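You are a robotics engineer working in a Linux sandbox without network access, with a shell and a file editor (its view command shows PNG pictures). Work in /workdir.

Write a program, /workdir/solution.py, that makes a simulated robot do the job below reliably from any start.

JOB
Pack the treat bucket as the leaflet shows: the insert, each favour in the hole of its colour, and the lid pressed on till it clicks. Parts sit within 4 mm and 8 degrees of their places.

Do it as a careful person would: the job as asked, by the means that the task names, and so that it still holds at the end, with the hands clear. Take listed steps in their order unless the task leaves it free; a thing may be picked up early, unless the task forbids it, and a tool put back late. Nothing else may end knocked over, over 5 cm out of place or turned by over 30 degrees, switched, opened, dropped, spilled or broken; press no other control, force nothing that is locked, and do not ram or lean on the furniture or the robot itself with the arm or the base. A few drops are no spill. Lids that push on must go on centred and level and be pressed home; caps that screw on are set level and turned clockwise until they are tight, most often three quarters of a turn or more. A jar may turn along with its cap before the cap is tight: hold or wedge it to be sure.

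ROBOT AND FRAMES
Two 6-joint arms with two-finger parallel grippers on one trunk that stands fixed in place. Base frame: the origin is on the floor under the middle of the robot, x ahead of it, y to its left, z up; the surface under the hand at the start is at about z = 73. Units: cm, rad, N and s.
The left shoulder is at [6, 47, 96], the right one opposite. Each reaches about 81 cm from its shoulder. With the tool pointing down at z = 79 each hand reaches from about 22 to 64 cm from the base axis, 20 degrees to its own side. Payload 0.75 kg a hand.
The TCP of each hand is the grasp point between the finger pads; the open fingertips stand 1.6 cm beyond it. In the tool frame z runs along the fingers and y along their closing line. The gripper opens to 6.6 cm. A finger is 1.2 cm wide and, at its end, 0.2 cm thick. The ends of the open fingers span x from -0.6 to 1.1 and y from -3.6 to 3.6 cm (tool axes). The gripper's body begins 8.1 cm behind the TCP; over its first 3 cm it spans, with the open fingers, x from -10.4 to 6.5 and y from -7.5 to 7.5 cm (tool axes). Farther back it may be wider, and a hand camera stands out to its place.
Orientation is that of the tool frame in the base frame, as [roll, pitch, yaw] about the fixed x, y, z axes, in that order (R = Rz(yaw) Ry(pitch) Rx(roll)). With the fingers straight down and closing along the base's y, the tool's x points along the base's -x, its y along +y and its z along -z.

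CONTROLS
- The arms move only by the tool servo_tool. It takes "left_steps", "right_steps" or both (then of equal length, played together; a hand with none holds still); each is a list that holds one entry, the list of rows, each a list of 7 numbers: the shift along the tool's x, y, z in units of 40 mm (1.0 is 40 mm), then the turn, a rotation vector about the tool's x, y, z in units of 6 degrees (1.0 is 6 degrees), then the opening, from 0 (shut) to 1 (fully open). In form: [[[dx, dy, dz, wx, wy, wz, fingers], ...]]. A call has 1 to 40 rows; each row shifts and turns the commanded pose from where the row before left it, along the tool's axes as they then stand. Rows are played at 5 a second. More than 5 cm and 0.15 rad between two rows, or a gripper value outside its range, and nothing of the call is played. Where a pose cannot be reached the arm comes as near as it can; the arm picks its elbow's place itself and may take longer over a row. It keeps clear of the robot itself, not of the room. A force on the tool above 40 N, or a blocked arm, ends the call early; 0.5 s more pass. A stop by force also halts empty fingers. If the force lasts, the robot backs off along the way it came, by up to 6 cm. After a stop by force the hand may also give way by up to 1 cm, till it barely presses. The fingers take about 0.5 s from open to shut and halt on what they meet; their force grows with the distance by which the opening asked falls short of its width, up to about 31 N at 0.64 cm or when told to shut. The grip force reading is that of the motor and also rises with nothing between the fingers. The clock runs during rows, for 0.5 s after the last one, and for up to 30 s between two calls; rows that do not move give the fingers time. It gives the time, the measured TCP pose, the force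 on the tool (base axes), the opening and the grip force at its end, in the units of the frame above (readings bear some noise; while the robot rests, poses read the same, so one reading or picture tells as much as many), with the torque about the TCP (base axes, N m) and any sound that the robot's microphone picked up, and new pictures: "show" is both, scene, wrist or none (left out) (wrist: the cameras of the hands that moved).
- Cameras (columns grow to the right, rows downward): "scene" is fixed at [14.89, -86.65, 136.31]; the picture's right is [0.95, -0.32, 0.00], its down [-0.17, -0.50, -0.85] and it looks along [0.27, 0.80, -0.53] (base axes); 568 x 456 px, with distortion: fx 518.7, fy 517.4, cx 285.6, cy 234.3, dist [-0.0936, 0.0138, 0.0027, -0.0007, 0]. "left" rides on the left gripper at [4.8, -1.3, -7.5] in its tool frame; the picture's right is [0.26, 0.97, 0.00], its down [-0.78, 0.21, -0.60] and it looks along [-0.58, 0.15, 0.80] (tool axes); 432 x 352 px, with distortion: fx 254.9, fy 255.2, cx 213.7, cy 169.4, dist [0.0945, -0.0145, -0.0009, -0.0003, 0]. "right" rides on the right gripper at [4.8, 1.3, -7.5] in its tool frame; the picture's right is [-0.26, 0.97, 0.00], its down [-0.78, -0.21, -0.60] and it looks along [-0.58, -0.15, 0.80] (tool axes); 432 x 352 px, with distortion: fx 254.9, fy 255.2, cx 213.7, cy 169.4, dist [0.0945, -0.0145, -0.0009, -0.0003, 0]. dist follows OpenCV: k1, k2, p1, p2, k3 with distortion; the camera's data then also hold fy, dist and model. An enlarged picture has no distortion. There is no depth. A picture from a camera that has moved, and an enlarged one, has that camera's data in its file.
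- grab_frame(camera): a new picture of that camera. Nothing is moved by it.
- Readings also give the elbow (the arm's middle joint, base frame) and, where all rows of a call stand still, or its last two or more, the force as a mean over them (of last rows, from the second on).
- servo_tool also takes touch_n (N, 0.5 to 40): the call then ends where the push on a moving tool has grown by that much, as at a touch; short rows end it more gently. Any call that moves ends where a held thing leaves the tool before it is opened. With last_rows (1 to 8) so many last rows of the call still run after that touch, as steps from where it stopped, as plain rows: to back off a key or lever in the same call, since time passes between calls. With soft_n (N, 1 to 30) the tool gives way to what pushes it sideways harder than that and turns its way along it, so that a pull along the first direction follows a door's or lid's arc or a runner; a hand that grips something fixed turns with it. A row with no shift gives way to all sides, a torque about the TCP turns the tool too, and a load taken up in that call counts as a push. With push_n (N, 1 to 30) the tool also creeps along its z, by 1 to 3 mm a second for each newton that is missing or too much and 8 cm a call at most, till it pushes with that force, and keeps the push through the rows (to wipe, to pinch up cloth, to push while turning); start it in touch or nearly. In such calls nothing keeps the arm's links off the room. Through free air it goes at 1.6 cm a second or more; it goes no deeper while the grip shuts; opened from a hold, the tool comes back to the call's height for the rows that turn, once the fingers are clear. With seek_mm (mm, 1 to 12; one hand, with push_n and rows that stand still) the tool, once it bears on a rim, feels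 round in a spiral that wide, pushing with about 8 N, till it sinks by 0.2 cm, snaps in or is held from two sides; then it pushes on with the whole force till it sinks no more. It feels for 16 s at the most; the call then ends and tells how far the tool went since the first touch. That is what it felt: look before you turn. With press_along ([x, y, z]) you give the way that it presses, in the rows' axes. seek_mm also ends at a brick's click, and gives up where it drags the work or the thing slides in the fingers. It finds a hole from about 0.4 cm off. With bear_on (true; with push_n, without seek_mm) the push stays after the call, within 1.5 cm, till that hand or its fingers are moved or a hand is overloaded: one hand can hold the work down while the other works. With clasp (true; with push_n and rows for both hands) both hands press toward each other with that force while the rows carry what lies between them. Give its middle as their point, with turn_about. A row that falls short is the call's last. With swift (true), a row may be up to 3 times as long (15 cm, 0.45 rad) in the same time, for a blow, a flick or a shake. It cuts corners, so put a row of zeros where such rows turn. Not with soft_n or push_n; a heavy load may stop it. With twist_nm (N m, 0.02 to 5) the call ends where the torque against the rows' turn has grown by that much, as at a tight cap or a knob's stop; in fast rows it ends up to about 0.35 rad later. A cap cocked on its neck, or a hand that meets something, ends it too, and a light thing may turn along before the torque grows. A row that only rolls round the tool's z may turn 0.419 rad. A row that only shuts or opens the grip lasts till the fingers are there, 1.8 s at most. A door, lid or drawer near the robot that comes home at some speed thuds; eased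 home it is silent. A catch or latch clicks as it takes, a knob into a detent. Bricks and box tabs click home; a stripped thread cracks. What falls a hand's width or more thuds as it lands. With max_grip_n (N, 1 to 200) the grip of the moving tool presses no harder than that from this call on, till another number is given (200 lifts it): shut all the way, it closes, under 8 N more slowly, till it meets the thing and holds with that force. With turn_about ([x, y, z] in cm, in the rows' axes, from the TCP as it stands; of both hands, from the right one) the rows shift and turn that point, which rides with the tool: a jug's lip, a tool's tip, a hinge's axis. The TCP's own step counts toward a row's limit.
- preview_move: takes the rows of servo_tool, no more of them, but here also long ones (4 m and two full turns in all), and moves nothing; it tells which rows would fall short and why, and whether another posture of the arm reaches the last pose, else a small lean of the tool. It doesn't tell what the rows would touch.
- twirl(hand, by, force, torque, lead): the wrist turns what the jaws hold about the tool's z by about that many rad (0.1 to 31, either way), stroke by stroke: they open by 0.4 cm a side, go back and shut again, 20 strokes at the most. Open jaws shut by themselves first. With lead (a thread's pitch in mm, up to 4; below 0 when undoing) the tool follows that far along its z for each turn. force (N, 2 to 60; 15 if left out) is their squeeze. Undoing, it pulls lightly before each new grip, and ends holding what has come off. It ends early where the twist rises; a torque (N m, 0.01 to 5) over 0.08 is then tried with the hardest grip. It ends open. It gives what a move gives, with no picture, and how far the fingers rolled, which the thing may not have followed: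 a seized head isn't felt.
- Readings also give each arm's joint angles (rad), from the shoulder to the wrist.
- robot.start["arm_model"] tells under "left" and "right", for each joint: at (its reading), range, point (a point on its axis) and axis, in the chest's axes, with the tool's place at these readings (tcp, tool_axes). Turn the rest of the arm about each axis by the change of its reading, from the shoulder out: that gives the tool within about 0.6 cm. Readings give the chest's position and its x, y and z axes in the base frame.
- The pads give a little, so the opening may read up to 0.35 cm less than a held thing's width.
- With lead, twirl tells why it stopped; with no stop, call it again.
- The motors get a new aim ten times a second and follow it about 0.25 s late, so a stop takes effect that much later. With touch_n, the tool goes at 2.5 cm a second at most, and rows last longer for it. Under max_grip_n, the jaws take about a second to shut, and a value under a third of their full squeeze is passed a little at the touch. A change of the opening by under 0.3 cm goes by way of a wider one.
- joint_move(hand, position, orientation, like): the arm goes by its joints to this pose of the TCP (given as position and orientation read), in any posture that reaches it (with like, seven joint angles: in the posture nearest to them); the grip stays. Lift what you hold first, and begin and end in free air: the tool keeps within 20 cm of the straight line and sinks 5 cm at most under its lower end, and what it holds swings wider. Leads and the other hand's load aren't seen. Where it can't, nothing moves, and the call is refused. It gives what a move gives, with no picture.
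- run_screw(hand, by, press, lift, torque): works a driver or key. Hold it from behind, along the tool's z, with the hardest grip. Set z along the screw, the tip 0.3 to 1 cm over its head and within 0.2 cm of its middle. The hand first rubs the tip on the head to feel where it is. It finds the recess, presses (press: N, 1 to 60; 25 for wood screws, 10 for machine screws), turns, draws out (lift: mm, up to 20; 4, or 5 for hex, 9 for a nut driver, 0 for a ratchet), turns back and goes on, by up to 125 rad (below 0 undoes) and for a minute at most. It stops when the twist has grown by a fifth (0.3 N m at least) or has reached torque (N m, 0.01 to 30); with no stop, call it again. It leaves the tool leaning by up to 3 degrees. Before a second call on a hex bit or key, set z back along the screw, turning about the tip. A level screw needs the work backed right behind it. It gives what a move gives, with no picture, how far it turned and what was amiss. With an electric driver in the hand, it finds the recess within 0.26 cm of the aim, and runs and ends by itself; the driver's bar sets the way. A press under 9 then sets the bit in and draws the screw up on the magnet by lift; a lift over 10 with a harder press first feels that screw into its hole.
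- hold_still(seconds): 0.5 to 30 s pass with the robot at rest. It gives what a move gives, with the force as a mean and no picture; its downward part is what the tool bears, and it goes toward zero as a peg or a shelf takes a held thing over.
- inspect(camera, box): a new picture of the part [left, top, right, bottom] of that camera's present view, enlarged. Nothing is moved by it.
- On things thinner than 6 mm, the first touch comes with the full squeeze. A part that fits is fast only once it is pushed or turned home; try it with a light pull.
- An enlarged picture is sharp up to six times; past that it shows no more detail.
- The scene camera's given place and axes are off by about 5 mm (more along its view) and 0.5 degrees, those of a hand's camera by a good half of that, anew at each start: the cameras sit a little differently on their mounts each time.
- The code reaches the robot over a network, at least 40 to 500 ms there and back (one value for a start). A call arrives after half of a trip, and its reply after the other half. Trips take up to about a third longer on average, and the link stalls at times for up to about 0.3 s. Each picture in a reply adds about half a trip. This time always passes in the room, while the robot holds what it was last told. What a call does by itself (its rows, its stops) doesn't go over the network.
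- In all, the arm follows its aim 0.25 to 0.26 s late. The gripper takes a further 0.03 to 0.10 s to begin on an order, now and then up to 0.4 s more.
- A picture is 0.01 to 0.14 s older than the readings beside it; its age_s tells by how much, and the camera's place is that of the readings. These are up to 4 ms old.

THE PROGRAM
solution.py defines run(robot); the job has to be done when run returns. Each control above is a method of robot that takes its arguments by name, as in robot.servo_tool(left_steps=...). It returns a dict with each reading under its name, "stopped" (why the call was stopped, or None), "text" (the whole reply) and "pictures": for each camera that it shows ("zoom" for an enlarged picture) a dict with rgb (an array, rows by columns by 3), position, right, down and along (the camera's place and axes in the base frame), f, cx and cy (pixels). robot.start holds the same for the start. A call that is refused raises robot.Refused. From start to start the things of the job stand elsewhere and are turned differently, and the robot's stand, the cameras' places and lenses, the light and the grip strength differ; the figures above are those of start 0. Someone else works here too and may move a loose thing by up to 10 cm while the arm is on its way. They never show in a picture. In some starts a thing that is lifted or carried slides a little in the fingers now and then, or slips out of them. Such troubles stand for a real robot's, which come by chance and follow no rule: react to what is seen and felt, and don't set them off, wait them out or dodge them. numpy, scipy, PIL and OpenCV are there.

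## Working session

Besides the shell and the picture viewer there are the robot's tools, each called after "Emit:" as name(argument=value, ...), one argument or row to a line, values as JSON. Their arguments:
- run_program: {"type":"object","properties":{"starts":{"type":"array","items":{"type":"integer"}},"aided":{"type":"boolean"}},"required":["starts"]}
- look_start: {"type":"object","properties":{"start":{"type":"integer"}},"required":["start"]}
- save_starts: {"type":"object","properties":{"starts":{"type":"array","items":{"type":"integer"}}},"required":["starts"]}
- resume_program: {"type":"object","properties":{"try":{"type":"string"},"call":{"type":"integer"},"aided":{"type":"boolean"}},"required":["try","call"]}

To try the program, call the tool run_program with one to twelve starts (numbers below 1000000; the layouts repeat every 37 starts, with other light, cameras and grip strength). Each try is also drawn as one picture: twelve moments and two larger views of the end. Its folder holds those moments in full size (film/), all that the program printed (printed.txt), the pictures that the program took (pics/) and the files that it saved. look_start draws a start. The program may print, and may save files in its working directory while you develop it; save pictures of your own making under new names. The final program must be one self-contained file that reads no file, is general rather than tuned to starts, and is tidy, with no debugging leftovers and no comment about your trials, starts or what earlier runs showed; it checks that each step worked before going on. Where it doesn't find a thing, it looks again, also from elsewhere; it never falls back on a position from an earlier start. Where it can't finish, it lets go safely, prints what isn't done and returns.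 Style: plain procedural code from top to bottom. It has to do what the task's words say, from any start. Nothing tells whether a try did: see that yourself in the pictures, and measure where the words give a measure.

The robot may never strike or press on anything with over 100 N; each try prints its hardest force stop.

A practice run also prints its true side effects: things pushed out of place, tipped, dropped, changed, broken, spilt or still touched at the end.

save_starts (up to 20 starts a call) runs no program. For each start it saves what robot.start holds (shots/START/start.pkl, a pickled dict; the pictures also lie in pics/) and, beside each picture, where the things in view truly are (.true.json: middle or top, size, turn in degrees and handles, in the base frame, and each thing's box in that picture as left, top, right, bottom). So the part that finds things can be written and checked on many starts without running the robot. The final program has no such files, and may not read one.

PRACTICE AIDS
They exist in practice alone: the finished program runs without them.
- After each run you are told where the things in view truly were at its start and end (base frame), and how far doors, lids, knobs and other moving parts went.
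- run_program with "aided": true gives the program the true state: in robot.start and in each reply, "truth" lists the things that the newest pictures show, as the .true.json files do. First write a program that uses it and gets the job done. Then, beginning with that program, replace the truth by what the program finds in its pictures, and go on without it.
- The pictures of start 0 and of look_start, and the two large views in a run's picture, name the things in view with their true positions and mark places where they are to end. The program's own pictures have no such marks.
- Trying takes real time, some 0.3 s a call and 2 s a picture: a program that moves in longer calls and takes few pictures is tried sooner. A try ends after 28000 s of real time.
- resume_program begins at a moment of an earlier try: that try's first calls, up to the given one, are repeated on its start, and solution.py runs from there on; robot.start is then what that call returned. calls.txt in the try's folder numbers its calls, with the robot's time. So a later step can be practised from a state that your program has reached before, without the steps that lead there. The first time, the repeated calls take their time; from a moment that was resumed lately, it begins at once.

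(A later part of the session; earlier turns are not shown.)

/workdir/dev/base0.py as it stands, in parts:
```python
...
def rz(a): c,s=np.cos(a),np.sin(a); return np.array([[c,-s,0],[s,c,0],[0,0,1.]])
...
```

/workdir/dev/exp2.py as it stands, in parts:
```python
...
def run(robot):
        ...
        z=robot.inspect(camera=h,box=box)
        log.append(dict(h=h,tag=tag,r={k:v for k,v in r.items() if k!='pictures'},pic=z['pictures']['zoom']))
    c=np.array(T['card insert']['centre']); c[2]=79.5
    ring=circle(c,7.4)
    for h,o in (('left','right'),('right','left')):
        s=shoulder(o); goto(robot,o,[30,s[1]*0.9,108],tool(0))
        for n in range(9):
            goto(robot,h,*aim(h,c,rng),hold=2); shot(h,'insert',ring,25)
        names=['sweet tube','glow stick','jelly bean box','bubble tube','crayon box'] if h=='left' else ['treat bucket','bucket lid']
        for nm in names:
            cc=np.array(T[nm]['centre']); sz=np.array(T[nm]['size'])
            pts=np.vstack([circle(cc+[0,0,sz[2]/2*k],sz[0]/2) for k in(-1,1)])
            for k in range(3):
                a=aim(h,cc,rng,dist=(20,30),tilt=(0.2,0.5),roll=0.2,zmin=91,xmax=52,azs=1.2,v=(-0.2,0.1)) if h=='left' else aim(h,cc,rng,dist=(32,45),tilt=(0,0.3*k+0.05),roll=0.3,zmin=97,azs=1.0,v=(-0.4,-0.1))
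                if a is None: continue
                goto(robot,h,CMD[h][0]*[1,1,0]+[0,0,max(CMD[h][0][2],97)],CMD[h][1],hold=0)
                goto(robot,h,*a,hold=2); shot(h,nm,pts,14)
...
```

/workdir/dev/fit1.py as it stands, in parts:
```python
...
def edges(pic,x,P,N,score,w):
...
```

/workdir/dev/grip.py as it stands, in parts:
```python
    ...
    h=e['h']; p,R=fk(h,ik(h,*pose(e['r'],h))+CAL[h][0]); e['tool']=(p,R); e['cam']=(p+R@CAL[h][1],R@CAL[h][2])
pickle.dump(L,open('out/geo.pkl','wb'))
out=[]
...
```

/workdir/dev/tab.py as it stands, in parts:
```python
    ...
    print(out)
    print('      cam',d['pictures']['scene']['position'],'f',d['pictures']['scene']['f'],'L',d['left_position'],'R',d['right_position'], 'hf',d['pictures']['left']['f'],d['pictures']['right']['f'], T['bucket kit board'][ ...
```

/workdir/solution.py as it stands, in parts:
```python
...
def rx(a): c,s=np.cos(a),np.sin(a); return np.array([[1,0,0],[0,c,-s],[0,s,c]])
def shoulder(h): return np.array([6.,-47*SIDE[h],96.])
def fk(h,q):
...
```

View /workdir/out/m.png

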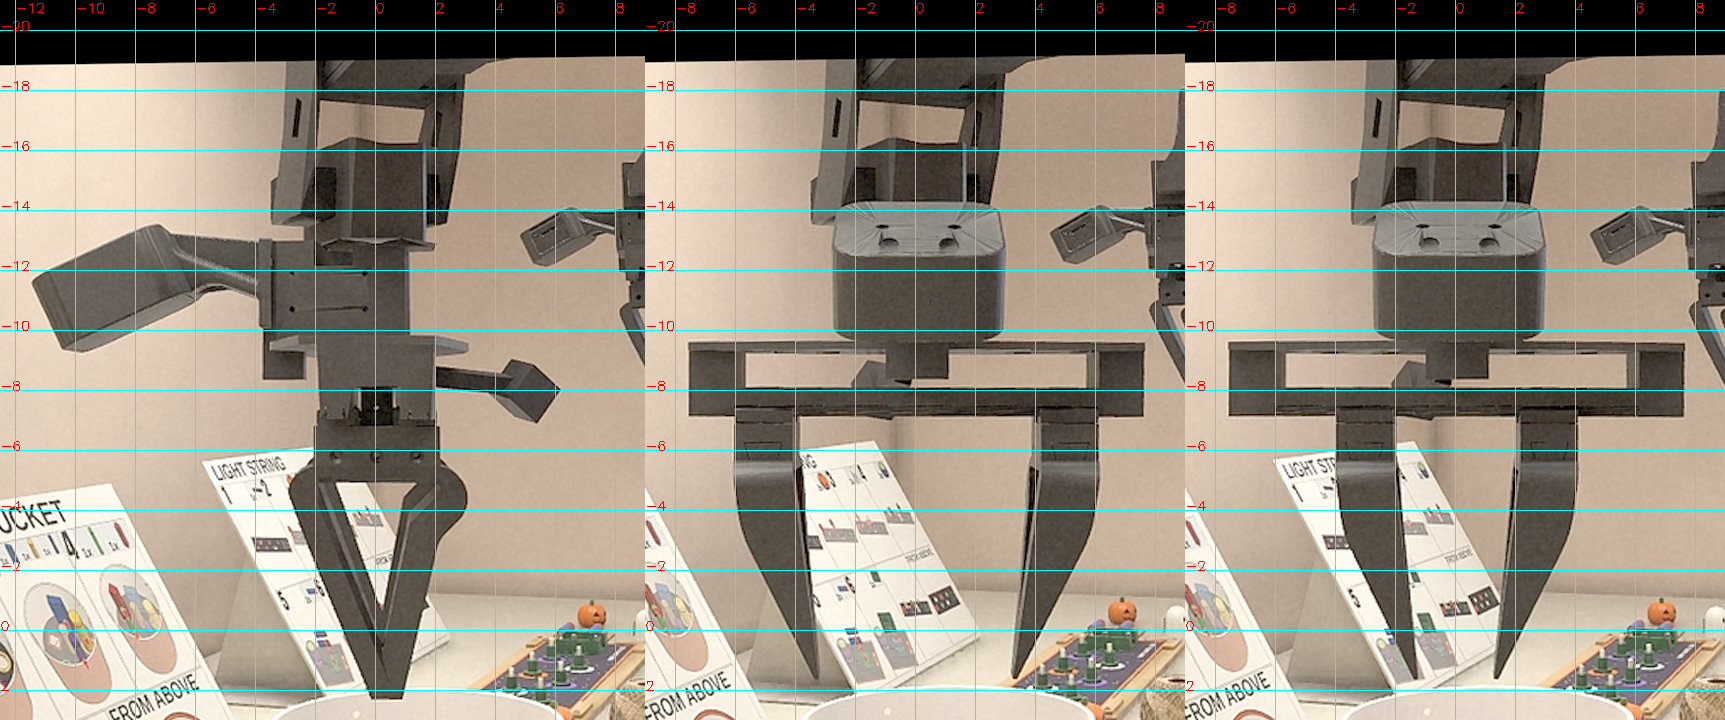

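```bash
cd /workdir; cat > dev/unwrap.py <<'E'
import sys; sys.path.insert(0,'dev')
from base0 import *
L=pickle.load(open('out/geo.pkl','rb'))
out=[];k=55
def samp(e,X):
    c=(X-e['cam'][0])@e['cam'][1]; u=c[...,:2]/c[...,2:]*e['pic']['f']+[e['pic']['cx'],e['pic']['cy']]
    return cv2.remap(e['pic']['rgb'],u.astype(np.float32),None,cv2.INTER_CUBIC)
for nm in ['sweet tube','glow stick','bubble tube','jelly bean box','crayon box']:
    T=L['truth'][nm]; c=np.array(T['centre']); c[2]=T['foot_top_z'][0]; sx,sy,H=T['size']
    for e in [e for e in L['log'] if e['tag']==nm][:3]:
        d=e['cam'][0]-c; az=np.arctan2(d[1],d[0])
        if 'box' in nm:
            yaw=np.radians(T['yaw']); j=int(np.round((az-yaw)/(np.pi/2)))%4
            if nm=='crayon box': j=1 if np.sin(az-yaw)>0 else 3
            az=yaw+j*np.pi/2; w=(sx if j%2 else sy)/2; dd=(sy if j%2 else sx)/2
            g=np.mgrid[12.5:-0.5:13j*k,-w-0.2:w+0.2:1j*int(k*(2*w+0.4))]; X=np.stack([dd+0*g[1],g[1],g[0]],-1)
        else:
            g=np.mgrid[12.5:-0.5:13j*k,-0.9:0.9:1j*80]; X=np.stack([sx/2*np.cos(g[1]),sx/2*np.sin(g[1]),g[0]],-1)
        im=samp(e,X@rz(az).T+c)
        for z in range(13): cv2.line(im,(0,int((12.5-z)*k)),(14,int((12.5-z)*k)),(0,0,0),1); cv2.putText(im,str(z),(0,int((12.5-z)*k)-2),0,0.35,(0,0,0),1)
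        out.append(im)
        mid=im[:,im.shape[1]//2-4:im.shape[1]//2+4].astype(float).mean(1) if 'box' not in nm else im[:,25:33].astype(float).mean(1)
        w=mid.min(1)/mid.max(1); on=w>0.6; ch=np.nonzero(np.diff(on))[0]; print(nm,12.5-(ch+0.5)*13/(13*k-1))
cv2.imwrite('out/m.png',np.hstack(out)[...,::-1])
E
python3 dev/unwrap.py
```

```text
sweet tube [8.29 8.12 1.62 1.28 0.15]
sweet tube [12.14  8.27  8.12  1.62  1.28  0.13]
sweet tube [8.25 8.12 1.58 1.24 0.13]
glow stick [12.38  9.23  9.    1.8   1.4 ]
glow stick [9.21 8.98 1.8  1.37]
glow stick [9.21 9.   7.16 6.74 6.63 6.45 6.41 6.23 6.05 5.85 5.39 5.17 4.64 4.46 4.32 3.93 3.66 3.48 1.82 1.38]
bubble tube [12.45 11.25 11.03 10.    9.96  9.8   8.9   8.56  8.07  8.01  5.77  4.35]
bubble tube [12.09 12.07 12.02 11.23 11.09  9.92  9.87  9.71  8.78  8.45  3.    2.95  2.84  1.84  1.8   1.11  1.02  1.  ]
bubble tube [11.65 11.53 11.23 10.03 10.01  9.87  9.85  8.81  8.5   2.59  2.57  1.66  1.42  1.37  1.18]
jelly bean box [12.09  9.67  9.47  1.48  1.09]
jelly bean box [11.07  9.69  9.45  1.48  1.07]
jelly bean box [11.73  9.65  9.41]
crayon box [11.05 10.8  10.62  9.32  9.01  1.44  0.89  0.02]
crayon box [12.25 11.56 11.47  9.3   8.98  8.39  7.17  5.99  1.93  1.8 ]
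crayon box [10.63  9.34  9.05  1.48  0.93  0.04]
```

View /workdir/out/m.png

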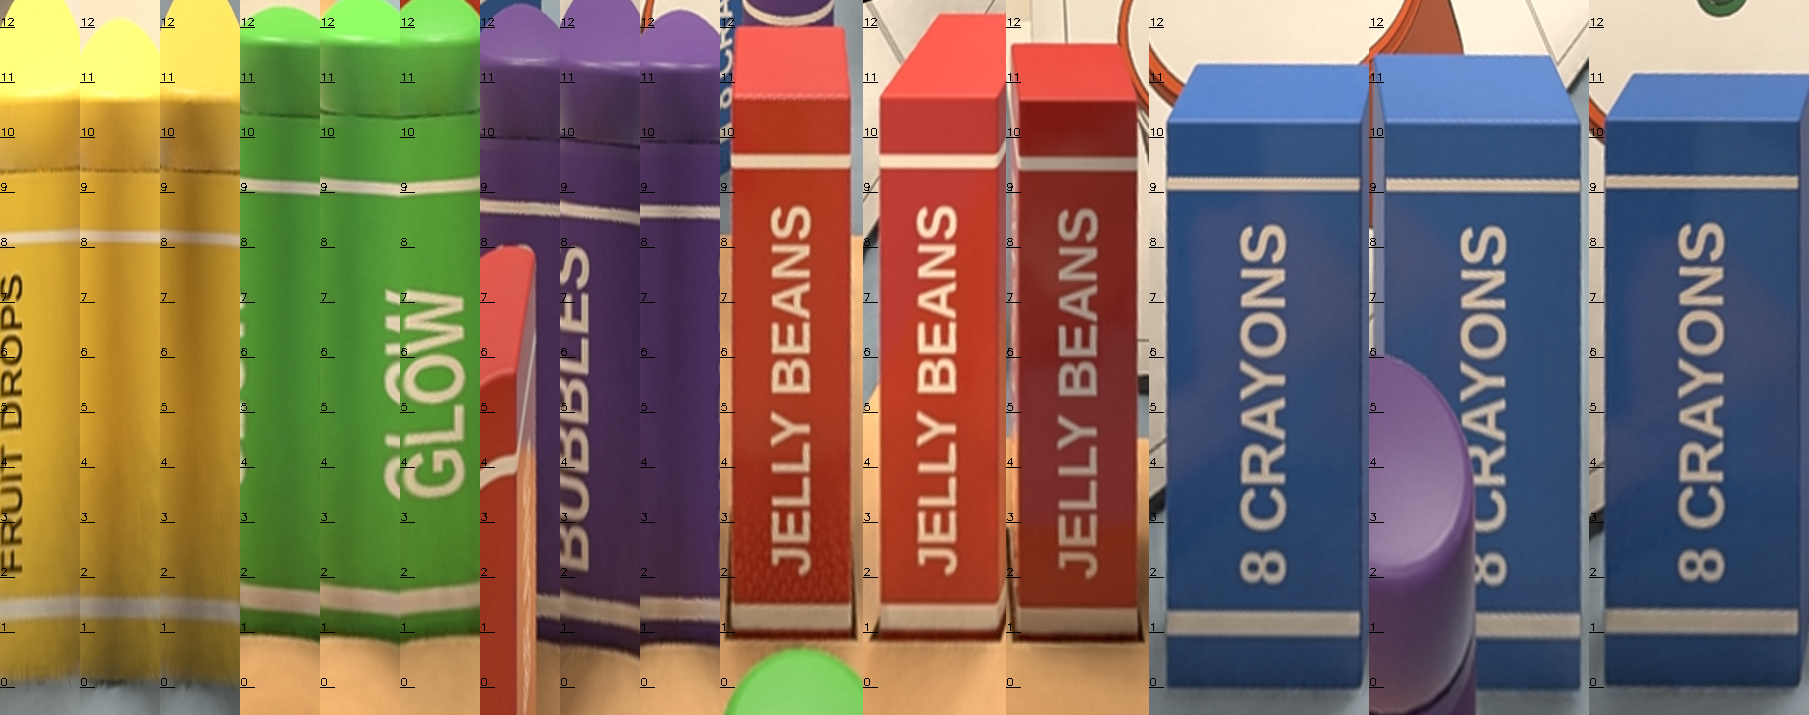

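```bash
cd /workdir; mkdir -p src; cat > src/10_model.py <<'E'
"""Pack the treat bucket: the insert, the five favours, then the lid.

Both arms first calibrate their joints and cameras on the insert. Things are found in the hand cameras' pictures by
colour and measured by fitting their edges. A thing that no single hand can take to its place is set down in between.
Poses are 4 x 4 matrices in the base frame, in cm. A thing's origin is the middle of its foot, with z up its length.
"""
import cv2
import numpy as np
from scipy.ndimage import map_coordinates
from scipy.optimize import least_squares
from scipy.spatial import ConvexHull
from scipy.spatial.transform import Rotation

# The arms.
HANDS = ("left", "right")
SIDE = {"left": -1.0, "right": 1.0}
UPPER_ARM, FOREARM, WRIST_TO_TCP, ELBOW_OFFSET = 30.594, 30.0, 20.0, 0.1974
FULL_OPENING = 6.6
# Sections of a finger: z, then its range in x, then its range in y beyond half the opening.
FINGER = np.array([[1.6, -0.3, 0.9, 0.0, 0.2], [0.0, -0.8, 1.3, 0.1, 1.0], [-2.0, -1.7, 1.7, 0.3, 2.0],
                   [-4.5, -2.6, 2.8, 0.45, 2.65], [-7.2, -2.0, 2.0, 0.7, 2.7]])

# The kit. Favours are in the leaflet's order of steps; holes are counted anticlockwise round the insert.
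FAVOURS = {
    "crayon box": dict(size=(3.6, 1.7, 10.4), round=False, colour="blue", hole=0, step=3),
    "sweet tube": dict(size=(2.9, 2.9, 10.8), round=True, colour="yellow", hole=4, step=3),
    "bubble tube": dict(size=(2.2, 2.2, 11.4), round=True, colour="purple", hole=3, step=3),
    "glow stick": dict(size=(1.6, 1.6, 11.8), round=True, colour="green", hole=2, step=4),
    "jelly bean box": dict(size=(2.2, 2.2, 10.8), round=False, colour="red", hole=1, step=4),
}
HOLE_CIRCLE, RING_WIDTH = 4.6, 0.55
DISC_RADIUS, DISC_HEIGHT, POST_RADIUS, POST_HEIGHT = 7.4, 5.4, 1.1, 12.0
RIM_RADIUS, RIM_HEIGHT, BUCKET_FOOT_RADIUS = 8.7, 14.4, 6.9
LID_RADIUS, LID_SKIRT, KNOB_RADIUS, KNOB_HEIGHT = 9.1, 1.0, 1.0, 3.7
TABLE_Z, BOARD_THICKNESS = 73.0, 0.9

ARM = {}    # per hand: calibration, command and latest readings
POSE = {}   # per thing: where it was last seen or put
WORK = {}   # the robot, the board's height, the sightings of the insert, and what is packed


# ---------------------------------------------------------------- geometry

def turn(axis, angle):
    """Rotation about "x", "y" or "z"; an array of angles gives an array of poses."""
    angle = np.asarray(angle, float)
    i, j = {"x": (1, 2), "y": (2, 0), "z": (0, 1)}[axis]
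    T = np.tile(np.eye(4), angle.shape + (1, 1))
    T[..., i, i] = T[..., j, j] = np.cos(angle)
    T[..., j, i] = np.sin(angle)
    T[..., i, j] = -np.sin(angle)
    return T


def shift(x=0.0, y=0.0, z=0.0):
    place = np.stack(np.broadcast_arrays(x, y, z), -1)
    T = np.tile(np.eye(4), place.shape[:-1] + (1, 1))
    T[..., :3, 3] = place
    return T


def frame(rotation, place):
    T = np.eye(4)
    T[:3, :3], T[:3, 3] = rotation, place
    return T


def nudge(step):
    """The pose made of a shift and a rotation vector."""
    return frame(Rotation.from_rotvec(step[3:]).as_matrix(), step[:3])


def steps_of(T):
    """The inverse of nudge."""
    return np.concatenate([T[..., :3, 3], Rotation.from_matrix(T[..., :3, :3]).as_rotvec()], -1)


def inv(T):
    return np.linalg.inv(T)


def carry(T, points):
    return points @ np.swapaxes(T[..., :3, :3], -1, -2) + T[..., None, :3, 3]


def yaw_of(T):
    return np.arctan2(T[..., 1, 0], T[..., 0, 0])


def angle_between(a, b):
    return np.arccos(np.clip(np.sum(a * b, -1), -1, 1))


def circle(radius, z=0.0, n=48):
    a = np.arange(n) * 2 * np.pi / n
    return np.c_[radius * np.cos(a), radius * np.sin(a), np.full(n, z)]


def rectangle(a, b, z=0.0):
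    return np.array([[a, -b, z], [a, b, z], [-a, b, z], [-a, -b, z]])


def mesh(*axes):
    return [grid.ravel() for grid in np.meshgrid(*axes, indexing="ij")]


def ramp(value, zero, one):
    return np.clip((value - zero) / (one - zero), 0, 1)


def forward(hand, q):
    """The tool's pose for the six joint angles."""
    s, q = SIDE[hand], np.moveaxis(q, -1, 0)
    return (shift(*ARM[hand]["shoulder"]) @ turn("z", s * q[0]) @ turn("y", q[1] + ELBOW_OFFSET) @ shift(z=UPPER_ARM)
            @ turn("y", q[2] - ELBOW_OFFSET) @ shift(z=FOREARM) @ turn("z", s * q[3]) @ turn("y", q[4])
            @ turn("z", s * q[5]) @ shift(z=WRIST_TO_TCP))


def wrist_of(hand, T):
    return T[..., :3, 3] - WRIST_TO_TCP * T[..., :3, 2] - ARM[hand]["shoulder"]


def arm_angles(hand, wrist):
    """The first three joints, elbow up, for a wrist position relative to the shoulder."""
    d = np.minimum(np.linalg.norm(wrist, axis=-1), UPPER_ARM + FOREARM - 1e-3)
    slope = np.arctan2(np.hypot(wrist[..., 0], wrist[..., 1]), wrist[..., 2])
    upper = slope - np.arccos((UPPER_ARM ** 2 + d * d - FOREARM ** 2) / (2 * UPPER_ARM * d))
    lower = slope + np.arccos((FOREARM ** 2 + d * d - UPPER_ARM ** 2) / (2 * FOREARM * d))
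    return np.stack([SIDE[hand] * np.arctan2(wrist[..., 1], wrist[..., 0]), upper - ELBOW_OFFSET,
                     lower - upper + ELBOW_OFFSET], -1)


def inverse(hand, T):
    """The joint angles for a tool pose, with the forearm rolled by less than a quarter turn."""
    s, q = SIDE[hand], arm_angles(hand, wrist_of(hand, T))
    W = turn("y", -q[..., 1] - q[..., 2]) @ turn("z", -s * q[..., 0]) @ T
    bend = np.where(W[..., 0, 2] < 0, -1.0, 1.0)
    wrist = [s * np.arctan2(bend * W[..., 1, 2], bend * W[..., 0, 2]), bend * np.arccos(np.clip(W[..., 2, 2], -1, 1)),
             s * np.arctan2(bend * W[..., 2, 1], -bend * W[..., 2, 0])]
    return np.concatenate([q, np.stack(wrist, -1)], -1)


def ease(hand, T):
    """How comfortably the arm holds a pose: about the cm to spare, below zero where it cannot."""
    q, d = inverse(hand, T), np.linalg.norm(wrist_of(hand, T), axis=-1)
    return np.min([UPPER_ARM + FOREARM - 0.7 - d, d - 24, 10 * (1.15 - q[..., 1]), 10 * (1.25 - abs(q[..., 3])),
                   15 * (abs(q[..., 4]) - 0.2), 15 * (2.1 - abs(q[..., 4])), 20 * (2.95 - abs(q[..., 5]))], 0)


def pointing(yaw, lean=0.0):
    """The tool pointing down, leant outward along yaw, with its camera on the inner side."""
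    return turn("z", yaw) @ turn("y", np.pi - np.asarray(lean))


def bearing(hand, place):
    return np.arctan2(place[1] - ARM[hand]["shoulder"][1], place[0] - ARM[hand]["shoulder"][0])

E
cat > src/20_motion.py <<'E'

# ---------------------------------------------------------------- moving

def read_pose(reply, hand):
    return frame(Rotation.from_euler("xyz", reply[hand + "_orientation"]).as_matrix(), reply[hand + "_position"])


def camera_pose(picture):
    axes = np.stack([picture["right"], picture["down"], picture["along"]], 1)
    return frame(Rotation.from_matrix(axes).as_matrix(), picture["position"])


def note(reply):
    for hand in HANDS:
        ARM[hand].update(q=inverse(hand, read_pose(reply, hand)), width=reply[hand + "_grip_width"])
    return reply


def set_up(robot):
    start = robot.start
    POSE.clear()
    WORK.update(robot=robot, board_z=TABLE_Z + BOARD_THICKNESS, sightings=[], stays=[], packed=[])
    for hand in HANDS:
        pose, picture = read_pose(start, hand), start["pictures"][hand]
        ARM[hand] = dict(
            shoulder=np.add(start["arm_model"][hand]["point"][1], np.round(start["chest position"], 1)),
            command=pose, opening=FULL_OPENING, holds=None, grasp=None,
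            lens=picture, mount=inv(pose) @ camera_pose(picture), errors=np.zeros(12), balance=None,
            lag={1: np.array([2, 5, 12, 3, 3, 3]) / 1000, -1: np.array([-2, -22, -9, -3, -5, -3]) / 1000})
    note(start)


def joints(hand):
    return ARM[hand]["q"] + ARM[hand]["errors"][:6]


def tool(hand):
    """Where the tool truly is: the readings with the calibration applied."""
    return forward(hand, joints(hand))


def play(hand, poses, openings=None, **options):
    """Send the commanded pose through these poses, one row each. Tells why it was stopped, or None."""
    arm, rows = ARM[hand], []
    for i, pose in enumerate(poses):
        if openings is not None:
            arm["opening"] = openings[i]
        parts = steps_of(inv(arm["command"]) @ pose)
        n = int(max(np.linalg.norm(parts[:3]) / 4.8, np.linalg.norm(parts[3:]) / 0.145)) + 1
        for k in range(n, 0, -1):
            step = steps_of(inv(arm["command"]) @ pose) / k
            rows.append([*(step[:3] / 4).tolist(), *(np.degrees(step[3:]) / 6).tolist(),
                         float(np.clip(arm["opening"] / FULL_OPENING, 0, 1))])
            arm["command"] = arm["command"] @ nudge(step)
    for i in range(0, len(rows), 40):
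        reply = note(WORK["robot"].servo_tool(**{hand + "_steps": [rows[i:i + 40]]}, **options))
        WORK["reply"] = reply
        if reply["stopped"]:
            arm["command"] = read_pose(reply, hand)
            return reply["stopped"]
    return None


def pause(hand, rows=1):
    return play(hand, [ARM[hand]["command"]] * rows)


def follow(hand, path, threshold=0.002, **options):
    """Go through true joint angles. Friction makes each joint lag in the way it moves, so the command leads by that."""
    arm = ARM[hand]
    lead = inverse(hand, arm["command"]) - arm["q"]
    last, way, commands = joints(hand), np.zeros(6), []
    for q in path:
        moves = abs(q - last) > threshold
        way = np.where(moves, np.sign(q - last), way)
        last = np.where(moves | (way * (q - last) > 0), q, last)
        lead = np.where(way > 0, arm["lag"][1], np.where(way < 0, arm["lag"][-1], lead))
        commands.append(last - arm["errors"][:6] + lead)
    before = arm["q"]
    stopped = play(hand, list(forward(hand, np.array(commands))), **options)
    return stopped, way, commands[-1] - arm["q"], abs(arm["q"] - before) < 0.0006


def learn_lag(hand, way, lag, stuck):
    for sign in (1, -1):
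        known = ARM[hand]["lag"][sign]
        known += np.where(way == sign, np.clip(0.8 * (lag - known), -0.01, 0.01) + stuck * sign * 0.0012, 0)


def glide(hand, goal, step=1.0, **options):
    """Move the tool in a straight line, by step cm a row. Tells why it was stopped, or None."""
    start = tool(hand)
    parts = steps_of(inv(start) @ goal)
    n = int(max(np.linalg.norm(parts[:3]) / step, np.linalg.norm(parts[3:]) / 0.06)) + 1
    path = inverse(hand, np.array([start @ nudge(parts * k / n) for k in range(1, n + 1)]))
    stopped, *seen = follow(hand, path, **options)
    if not stopped and step <= 1.5:
        learn_lag(hand, *seen)
    return stopped


def settle(hand, goal, tip=(0, 0, 0), sideways=0.08, upward=0.12, tries=8):
    """Creep until a point of the tool is where the goal pose has it. Tells whether that was reached."""
    tip = np.array([tip], float)
    for attempt in range(tries + 1):
        q, now = joints(hand), tool(hand)
        miss = np.r_[(carry(goal, tip) - carry(now, tip))[0], steps_of(goal @ inv(now))[3:]]
        near = abs(miss[2]) < upward and np.linalg.norm(miss[3:]) < 0.014
        if near and np.hypot(*miss[:2]) < sideways:
            return True
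        if attempt == tries:
            return False
        change = inverse(hand, goal) - q
        if near:    # the base and the wrist stick least, so they make the last of the correction
            light = [0, 4] if abs(now[2, 2]) > 0.6 else [0, 1, 2, 4]
            slopes = (carry(forward(hand, q + 1e-4 * np.eye(6)[light]), tip) - carry(now, tip))[:, 0] / 1e-4
            if len(light) == 2:
                change = np.zeros(6)
                change[light] = np.linalg.lstsq(slopes[:, :2].T, miss[:2], rcond=None)[0]
        stopped, *seen = follow(hand, [q + change], threshold=0.0007)
        if stopped:
            return False
        learn_lag(hand, *seen)


def set_opening(hand, opening, step=1.5):
    """Open or shut the fingers by step cm a row, the tool standing still."""
    arm = ARM[hand]
    now = arm["width"] if opening > arm["opening"] else arm["opening"]
    n = int(abs(opening - now) / step) + 1
    return play(hand, [arm["command"]] * (n + 1), [*np.linspace(now, opening, n + 1)[1:], opening])


def finger_corners(opening):
    """The corners of both fingers in the tool frame."""
    return np.array([[[x, side * (opening / 2 + y), z] for z, *span in FINGER for x in span[:2] for y in span[2:]]
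                     for side in (1, -1)])

E
cat > dev/logwrap.py <<'E'


# ======== development only ========
import pickle as _pk, time as _tm, traceback as _tb
_LOG = dict(shots=[], events=[], calls=[])
_OUT = []
def dbg(*a):
    np.set_printoptions(precision=2, suppress=True, linewidth=220)
    _OUT.append('[%d %.0fs] ' % (len(_LOG['calls']), _LOG.get('t', 0)) + ' '.join(('%.2f' % x if isinstance(x, float) else str(x)) for x in a))
class _Robot:
    def __init__(s, r): s._r = r; s.start = r.start; s.Refused = r.Refused
    def __getattr__(s, n):
        f = getattr(s._r, n)
        def g(**k):
            r = f(**k)
            _LOG['t'] = r.get('time', _LOG.get('t', 0))
            _LOG['calls'].append((n, k, {a: b for a, b in r.items() if a not in ('pictures', 'text')}))
            if r.get('truth'): _LOG['truth'] = {t['name']: t for t in r['truth']}
            if r.get('stopped'): dbg('STOPPED', r['stopped'])
            for key in r:
                if 'sound' in key or 'hear' in key: dbg('SOUND', key, r[key])
            return r
        return g
_look = look
def look(*a, **k):
    s = _look(*a, **k)
    _LOG['shots'].append(dict({a: b for a, b in s.items() if a != 'maps'}, eye=eye(s), call=len(_LOG['calls']), truth=_LOG.get('truth'),
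        pose={a: b.copy() for a, b in POSE.items()}, holds=ARM[s['hand']]['holds'], grasp=ARM[s['hand']]['grasp']))
    s['id'] = len(_LOG['shots']) - 1
    return s
_run = run
def run(robot):
    try:
        _run(_Robot(robot))
    except Exception:
        dbg(_tb.format_exc()); print(_tb.format_exc()[-600:])
    finally:
        open('dbg.txt', 'w').write('\n'.join(_OUT) + '\n')
        _LOG['arm'] = ARM; _LOG['start'] = {k: v for k, v in robot.start.items()}; _LOG['work'] = {k: v for k, v in WORK.items() if k != 'robot'}
        _pk.dump(_LOG, open('log.pkl', 'wb'))
E
cat > dev/exp3.py <<'E'
def look(): pass
def eye(s): pass
def run(robot):
    set_up(robot); rng=np.random.default_rng(0)
    h='right'
    def line(hand,T):
        n=int(np.linalg.norm(T[:3,3]-tool(hand)[:3,3])/3)+1
        glide(hand,T,step=3)
    line('left',shift(30,40,108)@pointing(0))
    for p,tl in [([32,-22,97],0),([38,-15,97],0),([42,-8,97],0.15),([47,-7,97],0.35)]:
      for k in range(4):
        T=shift(*(np.array(p)+rng.uniform(-1,1,3)))@pointing(bearing(h,p)+rng.uniform(-.3,.3)*(tl>0)+rng.uniform(-2,2)*(tl==0),tl)
        tip=(inv(T)@np.r_[T[:3,3]-[0,0,9.5],1])[:3]
        e=lambda G:10*(carry(tool(h),tip[None])-carry(G,tip[None]))[0]
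        glide(h,shift(z=4)@T,step=3); e0=e(shift(z=4)@T)
        glide(h,T,step=0.8); e1=e(T); n0=len(_LOG['calls'])
        ok=settle(h,T,tip,sideways=0.04,upward=0.12); e2=e(T); n=len(_LOG['calls'])-n0
        pause(h,2); e3=e(T)
        glide(h,shift(z=-0.4)@T,step=0.2); e4=e(shift(z=-0.4)@T)
        glide(h,shift(z=-1)@T,step=0.3); e5=e(shift(z=-1)@T)
        glide(h,shift(z=-5)@T,step=0.8); e6=e(shift(z=-5)@T)
        np.set_printoptions(precision=1,suppress=True)
        _OUT.append(' '.join(map(str,[p,'fast',e0,'slow',e1,ok,n,e2,'rest',e3,'4mm',e4,'1cm',e5,'5cm',e6])))
      dbg(1000*ARM[h]['lag'][1],1000*ARM[h]['lag'][-1])
    dbg(WORK['reply']['text'][-400:])
E
cat src/10_model.py src/20_motion.py dev/exp3.py dev/logwrap.py > solution.py
```

```text
(no output)
```

Emit:
run_program(
  starts=[5],
  aided=true,
)

```text
start 5: the program ran to its end; ended at 286 s after 186 calls; force stops 0; side effects: none; picture: runs/008_start5/film.png
truly, at the start (base frame, cm): treat bucket middle [39.0, -14.5, 81.1], turned -90.0 degrees; card insert middle [34.5, 7.0, 79.9], turned -65.0 degrees; bubble tube middle [49.5, 0.8, 79.8], turned -90.0 degrees; sweet tube middle [58.7, 21.6, 79.3], turned -80.0 degrees; crayon box middle [31.4, 19.8, 79.1], turned -12.0 degrees; jelly bean box middle [49.5, 6.6, 79.5], turned -90.0 degrees; glow stick middle [49.5, 18.2, 80.0], turned -90.0 degrees; bucket lid middle [34.4, -36.1, 75.8], turned 16.0 degrees; favour holder middle [49.5, 12.6, 74.5], turned -90.0 degrees; bucket kit board middle [47.0, -14.5, 73.4], turned -90.0 degrees
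truly, at the end (base frame, cm): treat bucket middle [39.0, -14.5, 81.1], turned -90.0 degrees; card insert middle [34.5, 7.0, 79.9], turned -65.0 degrees; bubble tube middle [49.5, 0.8, 79.8], turned -90.0 degrees; sweet tube middle [58.7, 21.6, 79.3], turned -80.0 degrees; crayon box middle [31.4, 19.8, 79.1], turned -12.0 degrees; jelly bean box middle [49.5, 6.6, 79.5], turned -90.0 degrees; glow stick middle [49.5, 18.2, 80.0], turned -90.0 degrees; bucket lid middle [34.4, -36.1, 75.8], turned 16.0 degrees; bucket kit board middle [47.0, -14.5, 73.4], turned -90.0 degrees; leaflet middle [65.4, -14.5, 87.2], turned -90.0 degrees; favour holder middle [49.5, 12.6, 74.5], turned -90.0 degrees; winding peg middle [46.5, 57.8, 76.1], turned -90.0 degrees; winding peg middle [46.5, 62.2, 76.1], turned -90.0 degrees; winding peg middle [51.0, 57.8, 76.1], turned -90.0 degrees; winding peg middle [51.0, 62.2, 76.1], turned -90.0 degrees; spool spindle middle [55.5, 57.8, 79.0], turned -90.0 degrees
```

```bash
cd /workdir; cat runs/008*/dbg.txt | cut -c1-220
```

```text
[32, -22, 97] fast [-1.7  0.5  0.9] slow [ 0.1 -1.8  0.1] False 8 [ 1.7  1.5 -0.4] rest [ 1.8  1.5 -0.4] 4mm [ 0.6 -0.2  1.8] 1cm [ 1.1  0.5 -1.7] 5cm [-0.6 -0.9 -0.1]
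[32, -22, 97] fast [-1.8  0.4  2. ] slow [-2.5 -0.4  0.5] True 7 [-0.3  0.1 -0.2] rest [-0.4  0.1 -0.2] 4mm [1.4 2.  2.5] 1cm [-1.   1.5 -0.8] 5cm [1.3 0.4 0.6]
[32, -22, 97] fast [ 1.3 -0.3  0.4] slow [ 0.2 -1.8  0.1] False 8 [-1.7 -1.6  0.6] rest [-1.7 -1.6  0.7] 4mm [-1.3  1.1  0.5] 1cm [ 0.3 -0.1  0.3] 5cm [-0.9  0.7 -0.3]
[32, -22, 97] fast [-0.5  0.7  0.9] slow [ 0.2  0.1 -0.2] True 0 [ 0.2  0.1 -0.2] rest [ 0.2 -0.  -0.6] 4mm [0.8 0.2 0.5] 1cm [-0.3 -0.8  0.3] 5cm [ 0.5  0.6 -1.5]
[48 83s] [ 4.45 10.95  3.99 -2.49  3.48  4.6 ] [ -4.89 -14.25 -10.93  -5.74  -2.04   3.46]
[38, -15, 97] fast [0.4 0.1 1. ] slow [ 0.  -0.2 -0.4] True 0 [ 0.  -0.2 -0.4] rest [-0.1 -0.4 -0.8] 4mm [ 0.1 -0.1  0.5] 1cm [ 0.4 -0.5 -0.2] 5cm [-0.8 -1.1 -1.8]
[38, -15, 97] fast [ 0.9  0.8 -0.1] slow [0.2 0.7 0.4] False 8 [-1.2 -0.4 -0.3] rest [-1.1 -0.3 -0. ] 4mm [1.7 2.5 2.8] 1cm [-1.5  0.1 -1.2] 5cm [-1.1 -1.1  2.3]
[38, -15, 97] fast [-2.3 -1.6 -1.2] slow [ 0.7 -1.  -0.2] False 8 [0.6 0.7 2.5] rest [0.5 0.6 2.7] 4mm [ 0.8 -0.9  0.8] 1cm [0.4 1.5 2.9] 5cm [-2.4  0.9  1.2]
[38, -15, 97] fast [-2.  -2.7  2.8] slow [ 0.2 -0.   0. ] True 0 [ 0.2 -0.   0. ] rest [ 0.  -0.  -0.4] 4mm [0.  0.8 1.9] 1cm [-0.2  1.4 -1.4] 5cm [-1.   0.8  0.5]
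[88 146s] [ 3.54 10.69  5.81  1.55  6.31  1.85] [ -6.28 -22.04  -1.93  -4.68  -4.9   -0.22]
[42, -8, 97] fast [-2.7 -3.7 -3.6] slow [-1.1  0.8 -1.1] False 8 [0.6 1.9 1.7] rest [0.8 2.2 2.4] 4mm [-0.5 -1.1 -2.5] 1cm [ 1.6  0.4 -0.8] 5cm [ 0.6 -0.2  0.3]
[42, -8, 97] fast [4.4 0.6 2.3] slow [ 1.5 -0.7 -0.7] False 8 [0.2 0.7 0. ] rest [0.1 0.7 0.3] 4mm [-0.9 -0.1  1.6] 1cm [-2.1 -0.3 -0.2] 5cm [-1.   0.4 -0.3]
[42, -8, 97] fast [2.4 3.7 1.8] slow [-0.3  1.6  1.3] True 6 [ 0.4 -0.1 -0. ] rest [0.3 0.1 0.3] 4mm [-1.1  0.2  1.1] 1cm [ 0.1  0.3 -0.8] 5cm [ 0.1 -0.2 -0.7]
[42, -8, 97] fast [1.1 1.6 2.2] slow [-0.8  0.8  1.1] True 1 [ 0.4 -0.2 -0.6] rest [ 0.7 -0.9 -1.3] 4mm [-0.2  0.1 -1.1] 1cm [-0.7 -0.1  0.3] 5cm [-0.1 -1.9 -1.1]
[135 214s] [  1.52   7.91   9.66   2.66 -10.9    1.04] [ -3.99 -26.92  -5.98  -7.19  -9.64  -2.7 ]
[47, -7, 97] fast [ 1.7 -2.2 -0. ] slow [-1.2 -1.5 -1.9] False 8 [1.7 0.3 2.7] rest [1.6 0.2 2.7] 4mm [-0.5 -2.1 -2.3] 1cm [-0.5 -2.3 -2.8] 5cm [-1.   0.1  2.4]
[47, -7, 97] fast [ 0.  -2.6 -3.4] slow [ 2.1  0.7 -2.6] True 3 [-0.   0.1  0.7] rest [0.2 0.1 1.3] 4mm [-1.9 -0.4 -0.2] 1cm [-0.2 -0.6  0.4] 5cm [-0.1 -1.4  0.7]
[47, -7, 97] fast [ 0.3 -0.1 -3.4] slow [1.8 0.3 2.3] False 8 [-1.3  0.4 -1.5] rest [-1.1  0.8 -1.3] 4mm [-1.2  0.1 -1. ] 1cm [-1.1  0.5  1.1] 5cm [-0.9  0.9 -3.3]
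[47, -7, 97] fast [2.6 1.9 3.1] slow [ 0.6 -1.8  0.1] False 8 [ 0.5 -0.5 -1.9] rest [ 0.  -0.  -2.1] 4mm [-0.2  0.4 -1.6] 1cm [-0.8  0.7 -0.3] 5cm [ 0.9 -0.7  1.8]
[186 286s] [ 5.37  6.95  8.03 -1.77 -3.84  3.06] [  1.82 -24.85  -7.17  -2.79 -12.99   4.14]
[186 286s] , 0.352, -2.093]
right_wrist_force: [0.7, 1.2, 3.9]
right_torque: [-0.19, 0.09, 0.04]
right_grip_width: 6.6
right_gripper_force: 0.1
right_joint angles: [0.737, 0.578, 0.0, 1.192, 0.127, 1.04, -0.36]
right_elbow: [21.8, -32.59, 117.89]
right joints allow a turn about the tool's z of: [3.316, -2.618]
chest position: [0.03, -0.01, 96.0]
chest axes: [[1.0, 0.0, 0.0], [0.0, 1.0, 0.0], [0.0, 0.0, 1.0]]
```

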